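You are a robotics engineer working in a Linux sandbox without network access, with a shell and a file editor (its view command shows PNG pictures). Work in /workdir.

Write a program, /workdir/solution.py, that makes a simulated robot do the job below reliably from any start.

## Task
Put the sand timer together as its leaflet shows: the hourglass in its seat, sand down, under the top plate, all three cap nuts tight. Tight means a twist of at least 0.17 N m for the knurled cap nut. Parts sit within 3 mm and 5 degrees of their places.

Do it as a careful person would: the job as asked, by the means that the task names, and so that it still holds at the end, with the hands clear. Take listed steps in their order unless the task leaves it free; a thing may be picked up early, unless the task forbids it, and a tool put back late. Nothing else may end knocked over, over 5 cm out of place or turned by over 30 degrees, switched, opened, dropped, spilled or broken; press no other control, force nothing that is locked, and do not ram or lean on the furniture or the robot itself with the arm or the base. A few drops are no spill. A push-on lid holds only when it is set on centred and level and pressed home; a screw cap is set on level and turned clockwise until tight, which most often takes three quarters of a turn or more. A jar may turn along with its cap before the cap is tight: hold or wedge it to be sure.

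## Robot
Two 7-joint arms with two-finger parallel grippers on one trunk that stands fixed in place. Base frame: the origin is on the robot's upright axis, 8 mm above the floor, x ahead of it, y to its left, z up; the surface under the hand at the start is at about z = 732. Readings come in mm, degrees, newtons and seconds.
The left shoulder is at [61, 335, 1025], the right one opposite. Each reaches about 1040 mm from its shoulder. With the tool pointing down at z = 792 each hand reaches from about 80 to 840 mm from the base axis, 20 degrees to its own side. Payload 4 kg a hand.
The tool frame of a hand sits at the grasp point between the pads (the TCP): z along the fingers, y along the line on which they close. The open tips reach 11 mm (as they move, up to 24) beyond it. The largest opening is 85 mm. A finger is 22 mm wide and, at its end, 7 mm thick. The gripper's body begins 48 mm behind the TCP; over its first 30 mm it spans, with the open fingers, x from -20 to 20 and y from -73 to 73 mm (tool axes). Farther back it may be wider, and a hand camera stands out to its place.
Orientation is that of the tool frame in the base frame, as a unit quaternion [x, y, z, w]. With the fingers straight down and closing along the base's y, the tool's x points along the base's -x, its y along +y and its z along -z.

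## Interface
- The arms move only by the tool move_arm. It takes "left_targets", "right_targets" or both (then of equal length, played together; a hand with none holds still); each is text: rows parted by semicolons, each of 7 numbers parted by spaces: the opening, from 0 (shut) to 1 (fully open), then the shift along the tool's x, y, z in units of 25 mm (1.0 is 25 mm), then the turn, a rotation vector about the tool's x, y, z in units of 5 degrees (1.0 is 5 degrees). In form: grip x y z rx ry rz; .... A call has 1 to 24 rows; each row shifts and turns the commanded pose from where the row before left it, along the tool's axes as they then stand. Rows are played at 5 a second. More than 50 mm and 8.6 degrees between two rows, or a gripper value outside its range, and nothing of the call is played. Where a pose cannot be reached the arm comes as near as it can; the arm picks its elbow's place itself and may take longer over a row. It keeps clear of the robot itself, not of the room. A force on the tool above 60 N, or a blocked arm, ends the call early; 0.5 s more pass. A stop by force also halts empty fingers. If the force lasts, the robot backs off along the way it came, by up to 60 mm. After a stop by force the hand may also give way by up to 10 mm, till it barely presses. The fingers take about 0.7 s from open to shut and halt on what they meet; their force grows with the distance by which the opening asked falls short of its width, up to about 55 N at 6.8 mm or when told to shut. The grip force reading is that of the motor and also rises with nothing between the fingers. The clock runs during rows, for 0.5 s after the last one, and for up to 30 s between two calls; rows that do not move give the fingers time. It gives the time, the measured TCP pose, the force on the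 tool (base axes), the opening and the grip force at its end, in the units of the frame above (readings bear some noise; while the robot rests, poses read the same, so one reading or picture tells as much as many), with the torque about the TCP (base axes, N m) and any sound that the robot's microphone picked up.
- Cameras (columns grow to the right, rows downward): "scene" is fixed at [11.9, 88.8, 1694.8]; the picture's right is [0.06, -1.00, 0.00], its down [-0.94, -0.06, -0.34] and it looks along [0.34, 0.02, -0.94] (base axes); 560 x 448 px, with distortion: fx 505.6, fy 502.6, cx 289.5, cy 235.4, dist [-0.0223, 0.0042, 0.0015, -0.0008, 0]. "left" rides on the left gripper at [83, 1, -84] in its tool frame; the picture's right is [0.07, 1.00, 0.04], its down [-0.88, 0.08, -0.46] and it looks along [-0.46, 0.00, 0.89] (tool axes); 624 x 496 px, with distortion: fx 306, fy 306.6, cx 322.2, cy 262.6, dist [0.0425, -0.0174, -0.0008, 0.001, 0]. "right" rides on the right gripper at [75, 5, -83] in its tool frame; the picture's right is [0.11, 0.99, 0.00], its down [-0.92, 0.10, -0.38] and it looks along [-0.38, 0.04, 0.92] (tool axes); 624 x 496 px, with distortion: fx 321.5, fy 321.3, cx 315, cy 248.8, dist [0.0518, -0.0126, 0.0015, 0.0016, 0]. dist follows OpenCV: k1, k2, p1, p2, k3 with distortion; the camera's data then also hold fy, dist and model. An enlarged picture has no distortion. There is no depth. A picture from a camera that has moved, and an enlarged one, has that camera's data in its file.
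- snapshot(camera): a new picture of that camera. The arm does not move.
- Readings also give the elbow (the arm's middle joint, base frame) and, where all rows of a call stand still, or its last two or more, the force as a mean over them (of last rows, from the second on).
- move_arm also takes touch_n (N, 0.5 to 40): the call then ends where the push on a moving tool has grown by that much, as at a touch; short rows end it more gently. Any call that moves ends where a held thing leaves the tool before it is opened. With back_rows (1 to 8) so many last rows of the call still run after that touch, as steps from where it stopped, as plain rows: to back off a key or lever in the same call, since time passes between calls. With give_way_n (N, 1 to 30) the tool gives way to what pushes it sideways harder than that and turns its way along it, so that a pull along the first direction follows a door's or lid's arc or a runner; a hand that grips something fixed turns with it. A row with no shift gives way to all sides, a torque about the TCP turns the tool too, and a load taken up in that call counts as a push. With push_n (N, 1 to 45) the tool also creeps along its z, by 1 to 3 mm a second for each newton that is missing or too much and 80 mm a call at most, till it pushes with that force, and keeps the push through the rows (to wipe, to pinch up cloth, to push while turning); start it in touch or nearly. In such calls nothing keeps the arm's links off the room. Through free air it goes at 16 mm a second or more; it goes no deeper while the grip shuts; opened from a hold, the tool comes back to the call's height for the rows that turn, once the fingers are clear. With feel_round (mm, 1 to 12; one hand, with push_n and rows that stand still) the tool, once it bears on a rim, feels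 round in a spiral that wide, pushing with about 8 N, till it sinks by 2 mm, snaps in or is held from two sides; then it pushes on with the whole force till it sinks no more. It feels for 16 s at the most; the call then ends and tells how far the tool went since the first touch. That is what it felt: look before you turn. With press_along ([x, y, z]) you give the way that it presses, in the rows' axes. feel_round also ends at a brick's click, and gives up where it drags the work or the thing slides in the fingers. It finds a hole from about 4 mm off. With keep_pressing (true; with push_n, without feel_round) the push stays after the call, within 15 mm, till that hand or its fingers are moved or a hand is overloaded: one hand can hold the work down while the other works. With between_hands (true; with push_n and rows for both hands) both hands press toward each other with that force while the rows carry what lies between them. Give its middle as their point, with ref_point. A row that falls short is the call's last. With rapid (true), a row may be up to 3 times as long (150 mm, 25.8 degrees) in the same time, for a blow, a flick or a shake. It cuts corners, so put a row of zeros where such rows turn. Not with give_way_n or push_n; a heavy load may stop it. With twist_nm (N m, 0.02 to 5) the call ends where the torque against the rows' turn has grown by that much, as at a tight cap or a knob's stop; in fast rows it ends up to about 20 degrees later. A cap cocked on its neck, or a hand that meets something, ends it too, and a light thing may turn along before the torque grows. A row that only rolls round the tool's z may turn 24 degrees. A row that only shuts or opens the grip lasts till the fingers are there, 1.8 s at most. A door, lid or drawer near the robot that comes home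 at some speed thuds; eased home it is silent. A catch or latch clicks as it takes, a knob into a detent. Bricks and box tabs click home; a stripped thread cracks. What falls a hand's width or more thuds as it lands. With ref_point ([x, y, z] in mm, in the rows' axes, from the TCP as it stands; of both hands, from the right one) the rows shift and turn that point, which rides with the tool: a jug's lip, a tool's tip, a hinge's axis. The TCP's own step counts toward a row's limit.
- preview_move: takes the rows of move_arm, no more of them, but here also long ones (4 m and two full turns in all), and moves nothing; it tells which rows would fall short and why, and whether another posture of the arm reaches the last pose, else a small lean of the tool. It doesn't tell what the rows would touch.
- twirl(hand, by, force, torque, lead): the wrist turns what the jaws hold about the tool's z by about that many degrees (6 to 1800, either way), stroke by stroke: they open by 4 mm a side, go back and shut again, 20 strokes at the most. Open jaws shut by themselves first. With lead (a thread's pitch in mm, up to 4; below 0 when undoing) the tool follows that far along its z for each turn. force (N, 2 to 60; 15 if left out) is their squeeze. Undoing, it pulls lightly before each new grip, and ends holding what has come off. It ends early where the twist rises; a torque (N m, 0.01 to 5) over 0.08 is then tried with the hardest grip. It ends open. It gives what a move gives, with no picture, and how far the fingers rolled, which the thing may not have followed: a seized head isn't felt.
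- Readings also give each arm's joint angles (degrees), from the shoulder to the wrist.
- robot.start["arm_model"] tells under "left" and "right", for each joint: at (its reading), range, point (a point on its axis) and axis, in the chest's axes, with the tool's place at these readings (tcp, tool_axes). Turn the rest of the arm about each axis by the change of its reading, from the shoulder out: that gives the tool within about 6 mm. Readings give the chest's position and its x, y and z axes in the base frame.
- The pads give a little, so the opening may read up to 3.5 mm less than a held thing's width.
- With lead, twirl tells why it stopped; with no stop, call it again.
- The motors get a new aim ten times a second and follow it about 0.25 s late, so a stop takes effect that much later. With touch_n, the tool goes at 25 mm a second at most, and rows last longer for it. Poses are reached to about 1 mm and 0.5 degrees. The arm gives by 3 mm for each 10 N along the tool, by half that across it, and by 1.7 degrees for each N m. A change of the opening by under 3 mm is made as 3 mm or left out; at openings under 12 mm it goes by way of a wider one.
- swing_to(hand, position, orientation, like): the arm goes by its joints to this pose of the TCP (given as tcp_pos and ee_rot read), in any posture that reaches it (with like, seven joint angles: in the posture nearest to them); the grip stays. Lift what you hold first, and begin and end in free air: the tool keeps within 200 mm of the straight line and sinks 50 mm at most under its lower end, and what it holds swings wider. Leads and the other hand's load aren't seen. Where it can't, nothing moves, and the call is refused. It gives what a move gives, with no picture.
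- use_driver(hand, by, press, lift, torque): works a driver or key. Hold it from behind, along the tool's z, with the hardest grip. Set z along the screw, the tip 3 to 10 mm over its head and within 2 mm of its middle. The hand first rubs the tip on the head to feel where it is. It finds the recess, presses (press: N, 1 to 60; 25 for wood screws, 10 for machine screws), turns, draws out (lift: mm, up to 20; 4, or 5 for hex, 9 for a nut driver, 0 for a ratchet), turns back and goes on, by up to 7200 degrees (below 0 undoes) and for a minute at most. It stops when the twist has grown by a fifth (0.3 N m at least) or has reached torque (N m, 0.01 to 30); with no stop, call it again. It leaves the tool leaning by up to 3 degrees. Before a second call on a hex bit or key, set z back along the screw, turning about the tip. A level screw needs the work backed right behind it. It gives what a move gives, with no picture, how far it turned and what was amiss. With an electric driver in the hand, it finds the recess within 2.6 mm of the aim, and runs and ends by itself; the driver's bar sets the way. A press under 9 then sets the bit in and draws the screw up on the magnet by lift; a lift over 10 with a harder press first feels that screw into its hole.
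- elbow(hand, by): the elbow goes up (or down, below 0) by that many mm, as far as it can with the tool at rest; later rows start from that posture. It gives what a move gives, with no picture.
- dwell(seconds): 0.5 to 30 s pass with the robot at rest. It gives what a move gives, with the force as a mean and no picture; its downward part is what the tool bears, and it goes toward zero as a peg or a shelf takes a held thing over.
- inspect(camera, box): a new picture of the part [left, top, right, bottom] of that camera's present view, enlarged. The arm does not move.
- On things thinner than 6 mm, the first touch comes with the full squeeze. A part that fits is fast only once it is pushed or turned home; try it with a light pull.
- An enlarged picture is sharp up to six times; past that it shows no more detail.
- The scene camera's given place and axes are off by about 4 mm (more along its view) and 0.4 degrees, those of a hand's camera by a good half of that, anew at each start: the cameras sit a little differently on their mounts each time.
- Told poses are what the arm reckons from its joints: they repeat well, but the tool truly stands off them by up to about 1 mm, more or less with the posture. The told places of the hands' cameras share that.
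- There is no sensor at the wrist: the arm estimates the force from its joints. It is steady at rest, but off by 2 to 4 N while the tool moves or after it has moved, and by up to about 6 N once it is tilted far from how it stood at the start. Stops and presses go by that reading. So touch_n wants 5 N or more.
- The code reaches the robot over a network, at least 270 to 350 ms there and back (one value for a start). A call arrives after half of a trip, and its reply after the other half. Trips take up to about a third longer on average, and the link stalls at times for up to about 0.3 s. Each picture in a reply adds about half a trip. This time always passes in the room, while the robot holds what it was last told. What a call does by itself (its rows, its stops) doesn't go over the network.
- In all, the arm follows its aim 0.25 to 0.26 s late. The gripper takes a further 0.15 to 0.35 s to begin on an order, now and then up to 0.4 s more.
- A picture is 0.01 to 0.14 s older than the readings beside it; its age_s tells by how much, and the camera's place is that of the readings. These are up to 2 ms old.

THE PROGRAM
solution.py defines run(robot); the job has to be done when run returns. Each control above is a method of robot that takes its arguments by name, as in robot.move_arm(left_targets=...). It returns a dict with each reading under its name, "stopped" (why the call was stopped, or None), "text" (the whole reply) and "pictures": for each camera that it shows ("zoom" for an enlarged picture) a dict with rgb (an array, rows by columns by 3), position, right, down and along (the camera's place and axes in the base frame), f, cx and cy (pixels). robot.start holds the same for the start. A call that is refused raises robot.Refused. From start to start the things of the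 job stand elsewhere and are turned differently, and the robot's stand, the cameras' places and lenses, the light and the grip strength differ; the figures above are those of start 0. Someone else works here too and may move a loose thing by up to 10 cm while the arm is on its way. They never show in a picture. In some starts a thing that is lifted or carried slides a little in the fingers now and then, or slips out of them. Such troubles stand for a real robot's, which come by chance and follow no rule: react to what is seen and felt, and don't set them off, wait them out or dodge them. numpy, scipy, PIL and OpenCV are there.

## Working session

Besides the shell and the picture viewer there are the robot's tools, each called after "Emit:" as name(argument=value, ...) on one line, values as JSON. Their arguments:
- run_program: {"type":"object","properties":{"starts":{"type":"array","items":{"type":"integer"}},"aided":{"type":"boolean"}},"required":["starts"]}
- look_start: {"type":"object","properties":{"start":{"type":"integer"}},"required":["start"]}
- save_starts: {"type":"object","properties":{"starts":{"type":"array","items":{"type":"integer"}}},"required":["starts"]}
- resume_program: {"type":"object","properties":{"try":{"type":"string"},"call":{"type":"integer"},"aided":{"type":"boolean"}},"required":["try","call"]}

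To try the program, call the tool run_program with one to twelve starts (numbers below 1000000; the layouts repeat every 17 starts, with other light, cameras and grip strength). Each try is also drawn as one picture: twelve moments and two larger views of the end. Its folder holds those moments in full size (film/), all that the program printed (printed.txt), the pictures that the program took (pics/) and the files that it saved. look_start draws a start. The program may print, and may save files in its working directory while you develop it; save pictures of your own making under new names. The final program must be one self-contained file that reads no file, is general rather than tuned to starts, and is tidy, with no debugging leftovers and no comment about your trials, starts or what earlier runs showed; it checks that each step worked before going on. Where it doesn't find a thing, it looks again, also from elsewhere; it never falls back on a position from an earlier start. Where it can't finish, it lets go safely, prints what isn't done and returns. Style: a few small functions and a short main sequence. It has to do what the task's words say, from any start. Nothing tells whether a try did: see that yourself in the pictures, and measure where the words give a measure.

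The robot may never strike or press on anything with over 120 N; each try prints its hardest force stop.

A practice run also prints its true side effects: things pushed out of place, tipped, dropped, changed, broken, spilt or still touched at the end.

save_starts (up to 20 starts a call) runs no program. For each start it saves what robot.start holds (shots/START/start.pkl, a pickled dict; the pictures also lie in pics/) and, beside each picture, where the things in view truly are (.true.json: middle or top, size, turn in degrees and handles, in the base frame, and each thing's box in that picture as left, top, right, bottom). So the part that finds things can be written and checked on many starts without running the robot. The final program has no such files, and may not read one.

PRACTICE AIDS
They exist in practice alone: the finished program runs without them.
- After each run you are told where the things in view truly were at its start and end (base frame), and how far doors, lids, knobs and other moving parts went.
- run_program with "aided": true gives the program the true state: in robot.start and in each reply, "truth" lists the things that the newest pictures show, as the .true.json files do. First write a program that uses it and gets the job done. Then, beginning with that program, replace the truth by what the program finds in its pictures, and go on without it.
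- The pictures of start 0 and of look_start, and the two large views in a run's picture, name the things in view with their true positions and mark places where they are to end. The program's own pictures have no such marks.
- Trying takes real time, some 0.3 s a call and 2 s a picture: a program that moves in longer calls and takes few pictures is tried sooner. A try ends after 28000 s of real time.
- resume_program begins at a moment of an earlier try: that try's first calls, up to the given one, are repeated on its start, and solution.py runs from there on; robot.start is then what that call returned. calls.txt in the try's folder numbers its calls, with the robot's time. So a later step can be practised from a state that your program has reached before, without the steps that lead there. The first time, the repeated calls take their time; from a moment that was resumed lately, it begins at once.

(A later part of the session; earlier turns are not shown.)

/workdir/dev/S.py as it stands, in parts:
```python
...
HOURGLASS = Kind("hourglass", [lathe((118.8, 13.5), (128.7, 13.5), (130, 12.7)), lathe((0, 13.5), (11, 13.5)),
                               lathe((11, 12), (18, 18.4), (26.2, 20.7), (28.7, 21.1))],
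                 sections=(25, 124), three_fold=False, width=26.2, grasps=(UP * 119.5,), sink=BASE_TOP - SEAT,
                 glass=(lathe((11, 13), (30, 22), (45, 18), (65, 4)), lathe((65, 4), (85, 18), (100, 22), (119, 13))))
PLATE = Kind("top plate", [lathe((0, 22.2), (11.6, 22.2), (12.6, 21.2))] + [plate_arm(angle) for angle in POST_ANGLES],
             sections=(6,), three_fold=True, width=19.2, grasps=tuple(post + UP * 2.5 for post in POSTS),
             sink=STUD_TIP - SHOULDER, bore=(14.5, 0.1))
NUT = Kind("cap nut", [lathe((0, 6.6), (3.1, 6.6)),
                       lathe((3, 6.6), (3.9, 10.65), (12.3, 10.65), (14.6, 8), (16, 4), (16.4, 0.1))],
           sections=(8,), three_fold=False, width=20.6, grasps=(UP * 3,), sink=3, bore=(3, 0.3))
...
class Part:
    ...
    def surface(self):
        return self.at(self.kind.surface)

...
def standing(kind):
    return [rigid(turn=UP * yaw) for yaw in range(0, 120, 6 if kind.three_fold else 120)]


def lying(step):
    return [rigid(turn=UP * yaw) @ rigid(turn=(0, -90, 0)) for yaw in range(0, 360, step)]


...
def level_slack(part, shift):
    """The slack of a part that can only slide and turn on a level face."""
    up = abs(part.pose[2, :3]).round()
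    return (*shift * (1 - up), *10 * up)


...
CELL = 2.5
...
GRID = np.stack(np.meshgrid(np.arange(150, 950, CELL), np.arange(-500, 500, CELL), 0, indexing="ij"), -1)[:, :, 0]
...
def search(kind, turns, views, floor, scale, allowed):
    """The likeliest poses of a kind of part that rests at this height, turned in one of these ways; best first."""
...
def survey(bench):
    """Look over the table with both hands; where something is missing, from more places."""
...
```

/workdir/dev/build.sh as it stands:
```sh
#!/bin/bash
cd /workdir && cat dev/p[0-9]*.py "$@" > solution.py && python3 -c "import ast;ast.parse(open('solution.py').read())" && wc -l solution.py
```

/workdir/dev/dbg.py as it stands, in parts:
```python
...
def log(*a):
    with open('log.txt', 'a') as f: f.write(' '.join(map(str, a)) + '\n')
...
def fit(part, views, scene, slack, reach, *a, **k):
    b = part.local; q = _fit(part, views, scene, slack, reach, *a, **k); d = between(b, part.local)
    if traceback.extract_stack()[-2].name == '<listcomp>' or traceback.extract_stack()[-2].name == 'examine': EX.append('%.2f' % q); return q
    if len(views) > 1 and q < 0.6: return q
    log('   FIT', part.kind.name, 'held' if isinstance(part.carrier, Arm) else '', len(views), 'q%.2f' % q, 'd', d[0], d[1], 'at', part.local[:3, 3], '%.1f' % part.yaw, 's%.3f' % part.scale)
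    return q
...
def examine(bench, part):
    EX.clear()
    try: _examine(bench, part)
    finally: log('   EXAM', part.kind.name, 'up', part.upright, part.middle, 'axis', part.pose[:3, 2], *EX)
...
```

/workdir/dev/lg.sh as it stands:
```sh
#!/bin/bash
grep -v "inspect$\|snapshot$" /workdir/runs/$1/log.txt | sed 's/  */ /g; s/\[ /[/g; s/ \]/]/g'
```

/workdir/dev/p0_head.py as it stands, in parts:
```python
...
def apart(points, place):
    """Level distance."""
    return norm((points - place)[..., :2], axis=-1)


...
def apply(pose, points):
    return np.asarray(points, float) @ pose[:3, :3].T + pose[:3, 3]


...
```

```bash
cd /workdir; dev/lg.sh 034_start91 | sed -n '800,975p' | cut -c1-190 | grep -v "preview_move\|ERR\|park\|survey>travel\|withdraw"
```

```text
 FIT cap nut 16 q0.73 d [0.72 1.88 0.] [0. 0. -0.16] at [573.22 -385.62 747.8] -0.2 s1.081
 FIT cap nut 16 q0.64 d [3.1 0.42 0.] [0. 0. -0.36] at [575.6 -302.08 747.8] -0.4 s1.081
 FIT cap nut 16 q0.73 d [6.5 -2.46 0.] [0. 0. -0.13] at [564. -382.46 747.8] -0.1 s1.081
 FIT cap nut 16 q0.67 d [-6.26 -1.68 0.] [0. 0. 0.27] at [583.74 -301.68 747.8] 0.3 s1.081
 FIT cap nut 16 q0.84 d [-0. 1.69 1.68] [0.56 0. 0.] at [524.75 -11.38 759.31] -24.0 s1.081
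 FIT cap nut 16 q0.83 d [0. -0.26 0.16] [0.24 -0. -0.] at [484.42 -4.28 759.31] 160.0 s1.081
 FIT cap nut 16 q0.70 d [0. 0.56 0.79] [-0.48 0. -0.] at [582.91 -389.18 759.31] -16.0 s1.081
 FIT cap nut 16 q0.63 d [0. 2.44 -1.21] [-2.61 -0. 0.] at [562.79 -389.98 759.31] -88.0 s1.081
 FIT cap nut 16 q0.84 d [-1.36 -0.22 0.] [0. 0. 1.1] at [493.64 -7.72 747.8] 1.1 s1.081
 FIT cap nut 16 q0.83 d [1.22 -0.57 0.] [0. 0. 0.32] at [516.22 -8.07 747.8] 0.3 s1.081
 FIT cap nut 16 q0.73 d [0.72 1.88 0.] [0. 0. -0.16] at [573.22 -385.62 747.8] -0.2 s1.081
 FIT cap nut 16 q0.64 d [3.1 0.42 0.] [0. 0. -0.36] at [575.6 -302.08 747.8] -0.4 s1.081
 FIT cap nut 16 q0.73 d [6.5 -2.46 0.] [0. 0. -0.13] at [564. -382.46 747.8] -0.1 s1.081
 FIT cap nut 16 q0.67 d [-6.26 -1.68 0.] [0. 0. 0.27] at [583.74 -301.68 747.8] 0.3 s1.081
 FIT cap nut 16 q0.84 d [-0. 1.69 1.68] [0.56 0. 0.] at [524.75 -11.38 759.31] -24.0 s1.081
 FIT cap nut 16 q0.83 d [0. -0.26 0.16] [0.24 -0. -0.] at [484.42 -4.28 759.31] 160.0 s1.081
 FIT cap nut 16 q0.70 d [0. 0.56 0.79] [-0.48 0. -0.] at [582.91 -389.18 759.31] -16.0 s1.081
 FIT cap nut 16 q0.63 d [0. 2.44 -1.21] [-2.61 -0. 0.] at [562.79 -389.98 759.31] -88.0 s1.081
 EXAM cap nut up 1 [498.24 -10.06 756.66] axis [0. 0. 1.]
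PRINT Trouble: the cap nut was not found.
 FIT frame 8 q0.96 d [1.97 -0.55 0.] [0. 0. 0.82] at [596.3 -178.42 747.8] 66.8 s1.081
 FIT cap nut 8 q0.84 d [-0.89 0.07 0.] [0. 0. 0.57] at [494.11 -7.43 747.8] 0.6 s1.081
 FIT cap nut 8 q0.82 d [1.29 -0.37 0.] [0. 0. -0.05] at [516.29 -7.87 747.8] -0.1 s1.081
 FIT cap nut 8 q0.67 d [0.35 0.32 0.] [0. 0. -0.1] at [575.35 -302.18 747.8] -0.1 s1.081
 FIT cap nut 8 q0.74 d [0.45 -0.89 0.] [0. 0. 0.02] at [572.95 -385.89 747.8] 0.0 s1.081
 FIT cap nut 8 q0.71 d [5.68 -5.11 0.] [0. 0. -0.28] at [563.18 -382.61 747.8] -0.3 s1.081
 FIT cap nut 8 q0.66 d [0. 1.14 3.08] [-0.67 0. -0.] at [576.57 -294.18 759.31] 88.0 s1.081
 FIT cap nut 8 q0.80 d [0. 0.59 -0.25] [-0.57 -0. 0.] at [501.43 -5.65 759.31] 8.0 s1.081
 FIT cap nut 8 q0.82 d [-0. -0.05 0.85] [0.45 0. 0.] at [524.79 -10.81 759.31] -24.0 s1.081
 FIT cap nut 8 q0.62 d [0. 1.79 0.25] [-2.7 0. -0.] at [569.65 -393.78 759.31] -104.0 s1.081
 FIT cap nut 8 q0.70 d [0. 4.68 -3.38] [-2.54 0. -0.] at [558.37 -390.17 759.31] -96.0 s1.081
 FIT cap nut 8 q0.84 d [-0.89 0.07 0.] [0. 0. 0.57] at [494.11 -7.43 747.8] 0.6 s1.081
 FIT cap nut 8 q0.82 d [1.29 -0.37 0.] [0. 0. -0.05] at [516.29 -7.87 747.8] -0.1 s1.081
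 FIT cap nut 8 q0.67 d [0.35 0.32 0.] [0. 0. -0.1] at [575.35 -302.18 747.8] -0.1 s1.081
 FIT cap nut 8 q0.74 d [0.45 -0.89 0.] [0. 0. 0.02] at [572.95 -385.89 747.8] 0.0 s1.081
 FIT cap nut 8 q0.71 d [5.68 -5.11 0.] [0. 0. -0.28] at [563.18 -382.61 747.8] -0.3 s1.081
 FIT cap nut 8 q0.66 d [0. 1.14 3.08] [-0.67 0. -0.] at [576.57 -294.18 759.31] 88.0 s1.081
 FIT cap nut 8 q0.80 d [0. 0.59 -0.25] [-0.57 -0. 0.] at [501.43 -5.65 759.31] 8.0 s1.081
 FIT cap nut 8 q0.82 d [-0. -0.05 0.85] [0.45 0. 0.] at [524.79 -10.81 759.31] -24.0 s1.081
 FIT cap nut 8 q0.62 d [0. 1.79 0.25] [-2.7 0. -0.] at [569.65 -393.78 759.31] -104.0 s1.081
 FIT cap nut 8 q0.70 d [0. 4.68 -3.38] [-2.54 0. -0.] at [558.37 -390.17 759.31] -96.0 s1.081
 FIT frame 16 q0.95 d [2. -0.42 0.] [0. 0. 0.78] at [596.19 -178.34 747.8] 66.8 s1.081
 FIT cap nut 16 q0.85 d [-1.32 -0.17 0.] [0. 0. 1.15] at [493.68 -7.67 747.8] 1.1 s1.081
 FIT cap nut 16 q0.83 d [1.22 -0.43 0.] [0. 0. 0.4] at [516.22 -7.93 747.8] 0.4 s1.081
 FIT cap nut 16 q0.63 d [-1.31 0.61 0.] [0. 0. 0.] at [576.19 -301.89 747.8] 0.0 s1.081
 FIT cap nut 16 q0.74 d [0.63 2.05 0.] [0. 0. -0.06] at [573.13 -385.45 747.8] -0.1 s1.081
 FIT cap nut 16 q0.74 d [6.47 -2.42 0.] [0. 0. -0.46] at [563.97 -382.42 747.8] -0.5 s1.081
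 FIT cap nut 16 q0.85 d [-0. 1.78 1.59] [0.34 0. 0.] at [524.87 -11.33 759.31] -24.0 s1.081
 FIT cap nut 16 q0.80 d [0. -0.17 -0.01] [-3.78 -0. 0.] at [501.31 -6.44 759.31] 8.0 s1.081
 FIT cap nut 16 q0.69 d [0. 1.91 0.95] [-3.02 0. -0.] at [569.93 -393.14 759.31] -104.0 s1.081
 FIT cap nut 16 q0.85 d [-1.32 -0.17 0.] [0. 0. 1.15] at [493.68 -7.67 747.8] 1.1 s1.081
 FIT cap nut 16 q0.63 d [-1.31 0.61 0.] [0. 0. 0.] at [576.19 -301.89 747.8] 0.0 s1.081
 FIT cap nut 16 q0.74 d [0.63 2.05 0.] [0. 0. -0.06] at [573.13 -385.45 747.8] -0.1 s1.081
 FIT cap nut 16 q0.74 d [6.47 -2.42 0.] [0. 0. -0.46] at [563.97 -382.42 747.8] -0.5 s1.081
 FIT cap nut 16 q0.80 d [0. -0.17 -0.01] [-3.78 -0. 0.] at [501.31 -6.44 759.31] 8.0 s1.081
 FIT cap nut 16 q0.69 d [0. 1.91 0.95] [-3.02 0. -0.] at [569.93 -393.14 759.31] -104.0 s1.081
 FIT cap nut 16 q0.64 d [0. 6.67 1.33] [-6.09 -0. -0.] at [554.22 -387.53 759.31] -136.0 s1.081
670 assemble>examine>travel r t1569 [467.7, -42.8, 993.7] h35.6 l-0.1 F [0.1, 0.6, 0.3] w 85.1 0.0 q7 -11.7 ez 1385.9
 EXAM cap nut up 1 [516.26 -8.51 756.66] axis [0. 0. 1.] 0.42 0.92 0.44 0.40 0.46 0.33 0.37 0.38 0.36 0.43 0.45 0.37 0.41 0.40 bore 0.000
673 assemble>pick>travel r t1573 [516.7, -8.8, 993.0] h30.3 l-0.1 F [0.6, 0.6, -0.1] w 40.8 0.0 q7 -15.5 ez 1353.0
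674 assemble>pick>creep>guarded r t1580 [516.5, -7.7, 876.2] h29.8 l0.0 F [0.2, -0.2, -0.5] w 40.8 0.1 q7 -18.4 ez 1325.9
675 assemble>pick>creep>guarded r t1582 [516.5, -7.6, 856.0] h29.8 l0.0 F [0.4, 1.3, 0.5] w 40.8 0.1 q7 -19.6 ez 1317.0
676 assemble>pick>creep>guarded r t1584 [515.7, -9.3, 814.0] h29.8 l0.0 F [1.7, 1.4, 0.1] w 40.8 0.1 q7 -20.5 ez 1300.9
 FIT cap nut 1 q0.94 d [0.28 -0.13 0.] [0. 0. -0.78] at [515.95 -8.54 747.8] -150.8 s1.081
678 assemble>pick>creep>guarded r t1587 [516.2, -8.2, 794.7] h29.3 l-0.1 F [-0.1, 1.0, 1.4] w 40.8 0.0 q7 -21.3 ez 1291.9
679 assemble>pick>creep>guarded r t1589 [515.9, -8.6, 780.7] h29.3 l-0.1 F [1.7, 2.4, 1.0] w 40.8 0.2 q7 -21.6 ez 1285.0
680 assemble>pick>creep>guarded r t1590 [516.2, -8.3, 774.3] h29.3 l0.4 F [1.6, 1.1, -0.3] w 40.8 0.0 q7 -22.1 ez 1282.9
681 assemble>pick>jaws r t1592 [516.1, -8.5, 774.6] h29.3 l0.4 F [1.6, 0.8, -0.1] w 22.4 47.9 q7 -22.1 ez 1283.0
682 assemble>pick r t1594 [516.0, -8.8, 825.4] h29.3 l0.4 F [0.7, 0.0, 1.3] w 22.4 47.4 q7 -20.6 ez 1308.1
683 assemble>put_nut>travel>guarded r t1607 [554.5, -183.7, 979.2] h17.2 l0.3 F [3.1, 1.2, -1.2] w 22.4 47.6 q7 -9.5 ez 1378.9
684 assemble>put_nut>mount>look r t1608 [554.1, -183.2, 972.0] h17.4 l0.4 F [2.7, -0.7, -0.5] w 22.4 47.9 q7 -9.7 ez 1378.0
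 FIT frame 1 q0.98 d [-0.39 -0.38 0.] [0. 0. 0.26] at [595.66 -178.26 747.8] -53.0 s1.081
 FIT cap nut held 1 q1.00 d [0.66 0.28 0.] [0. 0. -0.] at [-1. 0.13 26.79] -162.7 s1.081
687 assemble>put_nut>mount>sunk>creep>guarded r t1611 [555.1, -187.6, 963.3] h17.4 l0.3 F [1.0, 1.1, -1.7] w 22.4 47.9 q7 -9.3 ez 1377.0
688 assemble>put_nut>mount>sunk>creep>guarded r t1612 [555.2, -187.3, 957.9] h17.4 l0.4 F [1.1, 1.0, 0.6] w 22.4 48.2 q7 -9.1 ez 1375.8
689 assemble>put_nut>mount>sunk>feel r t1616 [555.2, -187.3, 946.2] h17.4 l0.4 F [1.6, 0.5, 0.5] w 22.4 48.0 q7 -9.3 ez 1373.0 stopped in row 12 (right hand): TOUCH 
 FEEL [0.32 -0.16 11.2] [0.29 -0.06 0.08]
690 assemble>put_nut>mount>look r t1618 [553.1, -183.3, 970.9] h17.4 l0.4 F [-0.2, 0.4, -0.4] w 22.4 47.9 q7 -9.6 ez 1378.8
 FIT frame 1 q0.98 d [0.07 0.17 0.] [0. 0. -0.01] at [595.84 -178.21 747.8] -53.0 s1.081
 FIT cap nut held 1 q1.00 d [-0.54 0.01 0.] [0. 0. -0.] at [-0.46 0.13 26.6] -162.7 s1.081
693 assemble>put_nut>mount>sunk>creep>guarded r t1620 [553.2, -183.0, 962.5] h17.4 l0.4 F [-0.6, -0.7, 0.6] w 22.4 47.5 q7 -9.7 ez 1377.0
694 assemble>put_nut>mount>sunk>creep>guarded r t1622 [553.2, -183.7, 957.5] h17.4 l0.5 F [-0.2, -0.4, 0.2] w 22.4 47.5 q7 -9.4 ez 1376.2
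695 assemble>put_nut>mount>sunk>feel r t1625 [553.2, -184.1, 945.3] h17.4 l0.4 F [-0.6, -0.8, 0.7] w 22.4 47.6 q7 -9.6 ez 1374.0 stopped in row 12 (right hand): TOUCH 
 FEEL [-0.29 0.85 11.9] [0.4 -0.04 0.06]
696 assemble>put_nut>mount>on_the_thread r t1627 [553.3, -183.6, 967.1] h17.4 l0.5 F [0.5, 0.0, -0.2] w 22.4 47.8 q7 -9.1 ez 1379.0
 FIT frame 1 q0.47 d [-5.19 -12.3 0.] [0. 0. -2.11] at [582.9 -181.47 747.8] -55.1 s1.081
698 assemble>put_nut>mount>on_the_thread>feel r t1632 [552.8, -183.6, 938.5] h17.4 l0.5 F [-0.5, -0.3, 0.3] w 22.4 47.7 q7 -9.7 ez 1373.0
 FEEL [-0.57 0.22 18.7] [0.38 0.07 0.06]
699 assemble>put_nut>mount>look r t1634 [553.0, -182.1, 969.5] h17.4 l0.5 F [0.3, 0.3, -1.2] w 22.4 48.0 q7 -9.4 ez 1378.9
 FIT frame 1 q0.54 d [-5.28 -12.28 0.] [0. 0. -1.78] at [582.86 -181.38 747.8] -54.7 s1.081
PRINT Trouble: the frame is not where it was expected.
 FEEL [0.82 0.36 22.21] [-0.22 0.42 -0.]
 FIT frame 8 q0.97 d [1.38 1.05 0.] [0. 0. -3.8] at [582.11 -183.31 747.8] 62.2 s1.081
 FIT cap nut 8 q0.99 d [-0.12 0.87 0.] [0. 0. 0.5] at [492.38 -11.63 747.8] 0.5 s1.081
 FIT cap nut 8 q1.00 d [0.58 -0.15 0.] [0. 0. 0.42] at [430.58 -140.15 747.8] 0.4 s1.081
735 assemble>examine>travel r t1707 [444.6, -47.7, 993.5] h36.7 l-0.1 F [2.2, 0.6, 0.6] w 85.1 0.0 q7 -20.7 ez 1378.9
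 EXAM cap nut up 1 [491.98 -11.72 756.66] axis [0. 0. 1.] 1.00 1.00 0.46 0.44 0.47 0.41 0.41 0.41 0.48 0.46 0.48 0.47 0.41 0.42 bore 0.000
738 assemble>pick>travel r t1711 [492.2, -11.6, 993.3] h30.1 l-0.2 F [1.1, 0.1, 0.2] w 40.0 0.1 q7 -25.0 ez 1349.9
739 assemble>pick>creep>guarded r t1717 [492.9, -12.0, 873.2] h30.1 l0.3 F [0.9, 1.4, -0.1] w 40.0 0.1 q7 -30.1 ez 1318.1
740 assemble>pick>creep>guarded r t1719 [492.8, -12.0, 853.4] h30.1 l0.3 F [1.7, 1.4, -0.1] w 40.0 0.0 q7 -30.8 ez 1310.1
```

```bash
cd /workdir; cat runs/034_start98/printed.txt; n=$(dev/lg.sh 034_start98 | grep -n "not found" | head -1 | cut -d: -f1); dev/lg.sh 034_start98 | sed -n "$((n-90)),$((n+60))p" | cut -c1-190 | grep -v "preview_move\|ERR\|park\|survey>travel\|withdraw" | grep -v "q0\.[0-6]"
```

```text
Trouble: the right arm did not arrive: stopped in row 9 (right hand): the held thing left the tool; the commanded pose is now the measured one.
Trouble: the right arm did not arrive: stopped in row 7 (right hand): the held thing left the tool; the commanded pose is now the measured one.
Trouble: the left arm did not arrive: stopped in row 15 (left hand): the held thing left the tool; the commanded pose is now the measured one.
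Trouble: the right arm did not arrive: stopped in row 2 (right hand): the held thing left the tool; the commanded pose is now the measured one.
Trouble: the cap nut was not found.
The sand timer is assembled.
463 assemble>pick>creep>guarded r t1102 [333.9, 137.6, 769.1] h59.3 l0.1 F [-2.6, -0.2, 0.9] w 39.2 0.0 q7 -22.5 ez 1281.1
464 assemble>pick>jaws r t1104 [333.7, 137.8, 768.9] h59.3 l0.1 F [-2.6, -0.2, 1.0] w 21.5 82.4 q7 -22.5 ez 1281.1
465 assemble>pick r t1106 [334.1, 137.8, 819.4] h59.3 l0.1 F [-1.6, -0.6, -1.2] w 21.2 82.8 q7 -21.6 ez 1303.1
466 assemble>put_nut>travel>guarded r t1118 [399.9, -34.3, 972.5] h107.2 l0.3 F [-1.6, 0.7, 0.2] w 21.2 82.4 q7 41.9 ez 1382.8
467 assemble>put_nut>travel>guarded r t1120 [405.0, -46.4, 972.5] h110.1 l0.4 F [-1.6, 0.4, -0.4] w 21.2 83.2 q7 46.0 ez 1384.0
468 assemble>put_nut>mount>look r t1121 [404.9, -45.9, 958.0] h110.6 l0.4 F [-2.7, 0.2, -1.0] w 21.2 82.8 q7 45.6 ez 1380.0
 FIT frame 1 q1.00 d [-0.27 -0.3 0.] [0. 0. 0.14] at [365.26 -62.58 742.1] 20.9 s1.035
 FIT cap nut held 1 q1.00 d [0.2 0.23 0.] [-0. -0. -0.] at [0.1 -0.14 26.8] -69.0 s1.035
471 assemble>put_nut>mount>sunk>creep>guarded r t1124 [408.1, -46.7, 949.7] h110.1 l-0.1 F [-2.8, -0.5, -1.3] w 21.2 82.7 q7 45.0 ez 1375.9
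472 assemble>put_nut>mount>sunk>creep>guarded r t1125 [408.3, -46.7, 945.3] h110.6 l-0.1 F [-1.5, 0.4, 0.0] w 21.2 82.7 q7 44.9 ez 1377.0
473 assemble>put_nut>mount>sunk>feel r t1128 [408.7, -46.1, 933.5] h110.6 l-0.1 F [-2.0, 1.0, 0.6] w 21.2 82.7 q7 44.2 ez 1373.0 stopped in row 12 (right hand): TOUCH 
 FEEL [0.05 0.54 11.] [-0.33 -0.2 -0.09]
474 assemble>put_nut>mount>look r t1130 [403.6, -48.4, 957.9] h110.6 l0.3 F [-2.6, 0.6, -0.5] w 21.2 82.5 q7 45.9 ez 1382.0
 FIT frame 1 q1.00 d [-0.15 -0.14 0.] [0. 0. -0.03] at [365.18 -62.76 742.1] 20.8 s1.035
 FIT cap nut held 1 q1.00 d [-0.33 -0.09 0.] [-0. -0. -0.] at [0.43 -0.23 26.8] -69.0 s1.035
477 assemble>put_nut>mount>sunk>creep>guarded r t1132 [403.8, -48.3, 950.2] h110.7 l0.4 F [-0.7, 0.5, -0.6] w 21.2 82.7 q7 45.6 ez 1379.9
478 assemble>put_nut>mount>sunk>creep>guarded r t1134 [404.3, -48.4, 944.4] h110.2 l-0.2 F [-1.3, 0.6, 0.0] w 21.2 82.6 q7 44.8 ez 1376.9
479 assemble>put_nut>mount>sunk>feel r t1137 [405.5, -48.5, 930.8] h110.1 l-0.2 F [-1.6, 0.1, 1.3] w 21.2 82.5 q7 44.2 ez 1373.0 stopped in row 13 (right hand): TOUCH 
 FEEL [-0.56 1.2 13.71] [0.34 -0.25 0.39]
480 assemble>put_nut>mount>let_go>jaws r t1139 [404.5, -48.1, 930.8] h110.1 l-0.4 F [-2.1, 0.1, -0.3] w 32.0 0.0 q7 43.6 ez 1375.0
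482 assemble>put_nut>mount>let_go r t1142 [404.2, -47.7, 987.0] h110.2 l-0.4 F [-2.5, 0.1, 1.1] w 32.0 0.0 q7 47.1 ez 1389.0
 FIT frame 1 q1.00 d [1.22 -0.35 0.] [0. 0. -0.11] at [366.44 -62.65 742.1] 20.7 s1.035
 FIT cap nut 1 q1.00 d [0.23 0.17 0.] [0. 0. 0.03] at [41.58 -0.23 161.49] -69.2 s1.035
485 assemble>tighten>hold_frame>travel r t1144 [404.1, -47.7, 986.9] h111.0 l-0.1 F [-2.8, 0.2, 0.4] w 32.0 0.1 q7 48.1 ez 1387.8
 FIT frame 1 q1.00 d [-0.18 -0.12 0.] [0. 0. 0.02] at [366.31 -62.83 742.1] 20.7 s1.035
492 assemble>tighten>hold_frame l t1153 [242.3, -53.8, 988.0] h10.8 l64.9 F [-0.5, 0.6, -6.4] w 26.0 0.1 q7 -151.0 ez 1353.8
 FIT frame 1 q1.00 d [0.08 -0.02 0.] [0. 0. -0.] at [366.4 -62.82 742.1] 20.7 s1.035
494 assemble>tighten>hold_frame>creep>guarded l t1160 [247.9, -52.6, 868.5] h10.8 l65.2 F [-0.5, 0.6, -3.5] w 26.0 0.1 q7 -165.0 ez 1277.0
495 assemble>tighten>hold_frame>creep>guarded l t1161 [252.5, -51.0, 862.0] h10.8 l65.2 F [-1.1, 0.4, -3.4] w 26.0 0.1 q7 -165.7 ez 1272.9
496 assemble>tighten>hold_frame>creep>guarded l t1164 [286.9, -47.1, 844.1] h10.4 l64.9 F [-1.3, 0.5, -3.7] w 26.0 0.0 q7 -167.5 ez 1265.0
497 assemble>tighten>hold_frame>creep>guarded l t1167 [323.0, -38.6, 827.7] h10.8 l65.0 F [-0.4, 0.8, -4.5] w 26.0 0.1 q7 -168.8 ez 1255.1
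498 assemble>tighten>hold_frame>jaws l t1169 [322.3, -38.9, 827.4] h10.9 l65.2 F [-0.8, 1.3, -4.6] w 9.5 83.1 q7 -168.6 ez 1253.9
499 assemble>tighten>gap_under_nut r t1171 [404.0, -48.1, 959.7] h111.0 l-0.1 F [-3.6, -0.6, 0.3] w 32.0 0.1 q7 46.8 ez 1381.8
 FIT frame 1 q0.95 d [-0.28 0.24 0.] [0. 0. -0.16] at [366.05 -62.69 742.1] 20.6 s1.035
 FIT cap nut 1 q1.00 d [-0.01 0.08 0.49] [0. 0. 0.] at [41.48 0.01 161.98] -69.4 s1.035
502 assemble>tighten>creep>guarded r t1174 [405.1, -47.9, 949.1] h110.5 l0.3 F [-3.4, -2.0, 1.2] w 32.0 0.1 q7 46.0 ez 1380.1
503 assemble>tighten>creep>guarded r t1175 [405.0, -49.0, 936.2] h110.5 l-0.1 F [-2.0, -1.4, 0.2] w 32.0 0.0 q7 45.2 ez 1376.0
504 assemble>tighten>creep>guarded r t1177 [405.4, -47.2, 931.3] h110.5 l-0.2 F [-1.8, -0.5, 0.0] w 32.0 0.0 q7 44.8 ez 1374.1
505 assemble>tighten>screw r t1240 [405.7, -48.2, 929.8] h-69.9 l0.6 F [-2.5, 0.0, 0.1] w 32.0 0.0 q7 -105.5 ez 1404.0 fingers rolled: 900.0 strokes: 6
506 assemble>tighten>gap_under_nut r t1246 [406.4, -48.6, 960.3] h87.2 l0.2 F [-2.6, 1.8, 2.0] w 32.0 0.1 q7 36.2 ez 1406.0
507 assemble>tighten>gap_under_nut r t1247 [405.7, -48.1, 960.3] h110.8 l0.1 F [-2.0, 0.4, 0.1] w 32.0 0.0 q7 57.2 ez 1400.8
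 FIT frame 1 q0.95 d [0.1 -0.08 0.] [0. 0. 0.18] at [366.18 -62.74 742.1] 20.8 s1.035
 FIT cap nut 1 q1.00 d [-0.01 0.08 -1.15] [0. 0. 0.] at [41.57 0.02 160.83] -69.2 s1.035
510 assemble>tighten>creep>guarded r t1250 [405.3, -48.1, 947.7] h110.7 l0.2 F [-2.8, -0.3, -0.1] w 32.0 0.1 q7 56.5 ez 1398.9
511 assemble>tighten>creep>guarded r t1251 [404.9, -48.7, 935.4] h110.8 l-0.2 F [-1.8, 0.7, 0.4] w 32.0 0.1 q7 55.7 ez 1395.0
512 assemble>tighten>creep>guarded r t1253 [405.1, -48.1, 929.7] h110.8 l-0.2 F [-2.9, 1.4, 1.5] w 32.0 0.0 q7 55.4 ez 1394.0
513 assemble>tighten>screw r t1317 [405.7, -49.1, 929.1] h-69.2 l0.7 F [-2.9, -1.2, -0.9] w 32.0 0.1 q7 -102.9 ez 1403.0 fingers rolled: 900.0 strokes: 6
514 assemble>tighten>gap_under_nut r t1322 [404.2, -47.8, 959.1] h94.5 l0.3 F [-1.5, 1.1, 0.7] w 32.0 0.1 q7 44.5 ez 1407.1
515 assemble>tighten>gap_under_nut r t1324 [404.1, -47.6, 959.6] h110.9 l-0.2 F [-2.2, 1.5, -1.6] w 32.0 0.0 q7 58.9 ez 1404.0
 FIT frame 1 q0.89 d [-0.42 -0.01 0.] [0. 0. -0.68] at [365.79 -62.89 742.1] 20.1 s1.035
 FIT cap nut 1 q1.00 d [-0.02 0.04 -2.35] [0. 0. 0.] at [41.61 0.04 158.48] -69.9 s1.035
518 assemble>tighten>creep>guarded r t1326 [404.9, -48.8, 944.6] h110.0 l0.1 F [-2.1, 1.2, 0.0] w 32.0 0.1 q7 58.1 ez 1400.1
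519 assemble>tighten>creep>guarded r t1328 [404.8, -48.2, 933.4] h109.9 l0.2 F [-2.6, 1.5, 0.8] w 32.0 0.1 q7 57.4 ez 1399.0
520 assemble>tighten>creep>guarded r t1329 [405.1, -48.9, 927.0] h110.5 l-0.2 F [-1.9, 0.7, -0.1] w 32.0 0.0 q7 57.4 ez 1397.0
521 assemble>tighten>screw r t1387 [404.9, -49.1, 925.9] h0.5 l-0.2 F [-1.4, -1.8, 0.5] w 32.0 0.1 q7 -40.4 ez 1403.9 fingers rolled: 700.0 strokes: 6 stopped: the twist at the wrist rose to
522 assemble>tighten>screw r t1399 [405.0, -48.8, 926.1] h-1.8 l-0.2 F [-2.6, 0.2, 1.7] w 32.0 0.1 q7 -42.1 ez 1403.8 fingers rolled: 1.0 strokes: 2 stopped: the twist at the wrist rose to t
523 assemble>tighten>gap_under_nut r t1403 [404.8, -48.8, 957.7] h110.4 l-0.1 F [-2.0, -0.9, 1.5] w 32.0 0.0 q7 58.5 ez 1403.9
 FIT frame 1 q0.93 d [-0.25 -0.16 0.] [0. 0. -0.32] at [365.61 -63.13 742.1] 19.8 s1.035
 FIT cap nut 1 q1.00 d [-0.01 0.05 -1.32] [0. 0. 0.] at [41.66 0.06 157.16] -70.2 s1.035
526 assemble>tighten>let_go>jaws l t1406 [322.3, -39.0, 827.4] h10.9 l65.1 F [-1.6, 0.7, -6.2] w 20.5 0.0 q7 -168.8 ez 1253.9
528 assemble>tighten>let_go l t1410 [250.5, -52.4, 860.9] h10.8 l65.2 F [-1.7, 1.2, -4.6] w 20.5 0.1 q7 -165.7 ez 1273.1
 EXAM cap nut up 0 [372.72 23.24 753.13] axis [-0.91 -0.42 0.]
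PRINT Trouble: the cap nut was not found.
 FIT frame 8 q0.95 d [-1.65 0.5 0.] [0. 0. -4.56] at [365.79 -62.72 742.1] 19.4 s1.035
 FIT cap nut 8 q0.80 d [-0.36 -0.04 0.] [0. 0. 0.15] at [372.14 22.46 742.1] 0.1 s1.035
 FIT cap nut 8 q0.78 d [1.26 -0.24 0.] [0. 0. 0.19] at [561.26 -377.74 742.1] 0.2 s1.035
 FIT cap nut 8 q0.73 d [-1.45 -0.4 0.] [0. 0. -0.26] at [533.55 -232.9 742.1] -0.3 s1.035
 FIT cap nut 8 q0.72 d [4.07 3.68 0.] [0. 0. -0.3] at [524.07 -236.32 742.1] -0.3 s1.035
 FIT cap nut 8 q0.76 d [5.38 -5.12 0.] [0. 0. 0.11] at [550.38 -375.12 742.1] 0.1 s1.035
 FIT cap nut 8 q0.80 d [0. -0.43 0.94] [-0.9 -0. -0.] at [369.27 15.66 753.13] -112.0 s1.035
 FIT cap nut 8 q0.71 d [0. -7.01 -5.01] [1.86 -0. 0.] at [555.34 -380.95 753.13] -168.0 s1.035
 FIT cap nut 8 q0.74 d [0. -10.2 -2.52] [9.19 0. -0.] at [536.87 -240.11 753.13] -80.0 s1.035
 FIT frame 16 q0.95 d [-1.51 0.42 0.] [0. 0. -4.49] at [365.95 -62.73 742.1] 19.5 s1.035
 FIT cap nut 16 q0.85 d [-0.01 0.27 0.] [0. 0. 0.38] at [372.49 22.77 742.1] 0.4 s1.035
 FIT cap nut 16 q0.74 d [1.57 0.11 0.] [0. 0. 0.05] at [561.57 -377.39 742.1] 0.1 s1.035
 FIT cap nut 16 q0.80 d [-1.81 0.05 0.] [0. 0. -0.67] at [533.19 -232.45 742.1] -0.7 s1.035
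 FIT cap nut 16 q0.71 d [4.5 4.56 0.] [0. 0. -0.39] at [524.5 -235.44 742.1] -0.4 s1.035
 FIT cap nut 16 q0.77 d [6.4 -4.37 0.] [0. 0. 0.14] at [551.4 -374.37 742.1] 0.1 s1.035
 FIT cap nut 16 q0.87 d [-0. 0.59 -0.56] [-1.4 0. -0.] at [380.53 26.72 753.13] 24.0 s1.035
```

```bash
cd /workdir; cat dev/feels.py; python3 dev/feels.py 032 033 034 | cut -c1-220
```

```text
import glob,re,sys
for kind in ('put_nut','put_hourglass','put_plate'):
    print(kind)
    out=[]
    for f in sorted(sum([glob.glob('/workdir/runs/%s*/log.txt'%a) for a in sys.argv[1:]],[])):
        L=open(f).read().split('\n'); cur=[]; res=[]
        for i,l in enumerate(L):
            if kind+'>mount>sunk>feel' in l:
                v=[float(x) for x in re.findall(r'-?\d+\.\d*',L[i+1])]
                cur.append('%.1f'%(v[2]-11))
            elif cur and ('let_go' in l or 'PRINT' in l): res.append('/'.join(cur)+('!' if 'PRINT' in l else '')); cur=[]
        out.append(f.split('/')[3].split('start')[1]+': '+' '.join(res))
    print(' | '.join(out))
put_nut
54:  | 59:  | 63:  | 65:  | 67:  | 68:  | 69:  | 74:  | 77:  | 71: -0.3/2.8 -0.1/2.9 -0.1/2.8 | 100: 0.2/3.5 0.1/3.7 0.1/3.3 | 76: -0.2/3.2 -0.3/3.2 -0.2/3.3 | 78: -0.3/3.7 -0.1/3.9 -0.1/3.9 | 80: -0.3/3.4 -0.2/3.3 -0.1/
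put_hourglass
54:  | 59:  | 63:  | 65:  | 67:  | 68:  | 69:  | 74:  | 77:  | 71: 4.9 | 100: 4.4 | 76: 5.0 | 78: 4.6 | 80: 4.8 | 82: 5.3 | 84: 4.5 | 85: 4.8 | 86: 4.7 | 91: 4.9 | 94: 4.2 | 98: 2.3/4.7
put_plate
54:  | 59:  | 63:  | 65:  | 67:  | 68:  | 69:  | 74:  | 77:  | 71: 19.6 | 100: 19.2 | 76: 20.1 | 78: 20.1 | 80: 21.1 | 82: 21.8 | 84: 18.7 | 85: 19.8 | 86: 19.2 | 91: 21.2 | 94: 19.8 | 98: 20.6
```

```bash
cd /workdir; for r in runs/029_* runs/03[2-4]_*; do [ -f $r/log.txt ] || continue; b=$(basename $r); dev/lg.sh $b | grep -E "FIT (cap nut|top plate|hourglass) (8|16) q0\.(7[6-9]|8[0-9]|9[0-2])" | sed -E 's/ d \[[^]]*\] \[[^]]*\]//' | awk -v b=$b '{print b, $0}' | sort -u | cut -c1-90 | head -8; done | head -100
```

```text
029_start51  FIT cap nut 8 q0.76 at [518.47 -236.01 743.03] 24.0 s1.073
029_start51  FIT cap nut 8 q0.77 at [496.42 -334.53 731.6] 0.1 s1.073
029_start51  FIT cap nut 8 q0.78 at [506.8 -237.35 731.6] -0.0 s1.073
029_start51  FIT cap nut 8 q0.81 at [496.04 -334.61 731.6] 0.0 s1.073
029_start51  FIT cap nut 8 q0.82 at [508.22 -237.83 731.6] -0.1 s1.073
029_start51  FIT cap nut 8 q0.83 at [506.85 -237.25 731.6] -0.1 s1.073
029_start51  FIT cap nut 8 q0.92 at [265.02 9.37 731.6] 0.2 s1.073
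029_start51  FIT cap nut 8 q0.92 at [265.16 9.5 731.6] 0.2 s1.073
029_start56  FIT hourglass 8 q0.91 at [539.75 -361.03 746.47] -0.4 s0.968
029_start57  FIT cap nut 8 q0.79 at [584. -301.25 746.7] -0.0 s1.079
029_start57  FIT cap nut 8 q0.87 at [550.1 -66.76 758.19] -160.0 s1.079
029_start57  FIT cap nut 8 q0.89 at [558.65 -63.86 746.7] 0.4 s1.079
034_start82  FIT cap nut 8 q0.78 at [557.99 -332.18 746.8] 0.0 s1.093
034_start82  FIT cap nut 8 q0.79 at [558.98 -332.26 748.6] 0.2 s1.104
034_start91  FIT cap nut 16 q0.80 at [501.31 -6.44 759.31] 8.0 s1.081
034_start91  FIT cap nut 16 q0.82 at [493.84 -7.76 747.8] 1.1 s1.081
034_start91  FIT cap nut 16 q0.83 at [484.42 -4.28 759.31] 160.0 s1.081
034_start91  FIT cap nut 16 q0.83 at [516.08 -8.03 747.8] 0.3 s1.081
034_start91  FIT cap nut 16 q0.83 at [516.14 -8.03 747.8] 0.2 s1.081
034_start91  FIT cap nut 16 q0.83 at [516.21 -7.98 747.8] 0.5 s1.081
034_start91  FIT cap nut 16 q0.83 at [516.22 -7.93 747.8] 0.4 s1.081
034_start91  FIT cap nut 16 q0.83 at [516.22 -8.07 747.8] 0.3 s1.081
034_start98  FIT cap nut 16 q0.76 at [533.05 -232.69 742.1] -0.6 s1.035
034_start98  FIT cap nut 16 q0.77 at [532.96 -232.57 742.1] -0.5 s1.035
034_start98  FIT cap nut 16 q0.77 at [551.4 -374.37 742.1] 0.1 s1.035
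034_start98  FIT cap nut 16 q0.80 at [533.19 -232.45 742.1] -0.7 s1.035
034_start98  FIT cap nut 16 q0.84 at [366.87 17.72 753.13] -136.0 s1.035
034_start98  FIT cap nut 16 q0.84 at [372.44 22.74 742.1] 0.2 s1.035
034_start98  FIT cap nut 16 q0.84 at [372.55 22.82 742.1] 0.2 s1.035
034_start98  FIT cap nut 16 q0.85 at [372.49 22.77 742.1] 0.4 s1.035
```

```bash
cd /workdir; cp -r dev /tmp/dev_backup_034; cat > dev/decoy.py <<'EOF'


def assemble(bench):
    survey(bench)
    frame = bench.frame
    allowed = np.ones(GRID.shape[:2], bool)
    depth, along, _ = np.moveaxis(apply(inv(bench.leaflet), GRID), -1, 0)
    allowed = (abs(along) > 215) | (depth < 0)
    for part in bench.parts:
        allowed &= KDTree(part.surface[:, :2]).query(GRID[..., :2], distance_upper_bound=8)[0] > 8
    allowed &= apart(GRID, frame.place) > 60
    cands = []
    for kind in (NUT, PLATE, HOURGLASS):
        for turns in (standing(kind), lying(8)):
            for trial in search(kind, turns, bench.views, bench.table, frame.scale, allowed):
                score = fit(trial, bench.views, [frame, trial], level_slack(trial, 5), 6)
                if apart(GRID[allowed], trial.middle).min() < CELL: cands.append((score, trial))
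    cands.sort(key=lambda c: -c[0])
    for score, trial in cands[:6]:
        log('CAND', trial.kind.name, '%.2f' % score, trial.middle)
        try: examine(bench, trial)
        except Trouble as e: log('   ', e)
    bench.finished = bench.parts[1:]
EOF
dev/build.sh dev/dbg.py dev/decoy.py; dev/lg.sh 034_start98 | grep "EXAM" | cut -c1-200
```

```text
1285 solution.py
 EXAM hourglass up 1 [485.27 227.58 809.39] axis [0. 0. 1.] 0.98 0.99 0.00 0.00 0.00 0.00 0.03 0.02 0.06 0.13 0.08 0.08 0.07 0.10
 EXAM hourglass up 1 [430.3 120.77 809.39] axis [-0. -0. 1.] 1.00 1.00 0.06 0.13 0.22 0.04 0.00 0.01 0.00 0.30 0.31 0.01 0.04 0.00
 EXAM top plate up 1 [555.01 105.79 748.62] axis [0. 0. 1.] 1.00 1.00 0.11 0.17 0.15 0.17 0.12 0.19 0.15 0.17 0.14 0.18 0.16 0.19 bore 0.000
 EXAM top plate up 1 [494.58 34.37 748.62] axis [0. 0. 1.] 1.00 1.00 0.02 0.15 0.04 0.20 0.04 0.13 0.02 0.16 0.03 0.18 0.04 0.15 bore 0.000
 EXAM top plate up 1 [472.06 88.23 748.62] axis [0. 0. 1.] 1.00 1.00 0.17 0.16 0.05 0.16 0.19 0.15 0.11 0.19 0.12 0.13 0.17 0.15 bore 0.000
 EXAM cap nut up 1 [379.64 224.74 750.59] axis [0. 0. 1.] 1.00 1.00 0.39 0.44 0.42 0.42 0.46 0.46 0.46 0.56 0.49 0.47 0.43 0.44 bore 0.000
 EXAM cap nut up 1 [412.55 284.97 750.59] axis [0. 0. 1.] 1.00 1.00 0.41 0.41 0.45 0.46 0.42 0.39 0.46 0.49 0.46 0.42 0.43 0.45 bore 0.000
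 EXAM cap nut up 1 [317.78 147.36 750.59] axis [0. 0. 1.] 1.00 1.00 0.45 0.46 0.45 0.45 0.43 0.41 0.43 0.47 0.48 0.46 0.44 0.44 bore 0.000
 EXAM cap nut up 1 [333.62 138.38 750.59] axis [0. 0. 1.] 1.00 1.00 0.39 0.41 0.44 0.42 0.38 0.46 0.47 0.50 0.47 0.48 0.43 0.41 bore 0.000
 EXAM cap nut up 0 [372.72 23.24 753.13] axis [-0.91 -0.42 0.]
 EXAM cap nut up 1 [372.86 22.59 750.59] axis [0. 0. 1.] 0.44 1.00 0.45 0.47 0.43 0.44 0.43 0.45 0.45 0.50 0.49 0.46 0.43 0.42 bore 0.000
 EXAM cap nut up 1 [369.9 119.77 750.59] axis [0. -0. 1.] 1.00 1.00 0.42 0.44 0.40 0.44 0.41 0.34 0.42 0.41 0.48 0.42 0.37 0.46 bore 0.000
```

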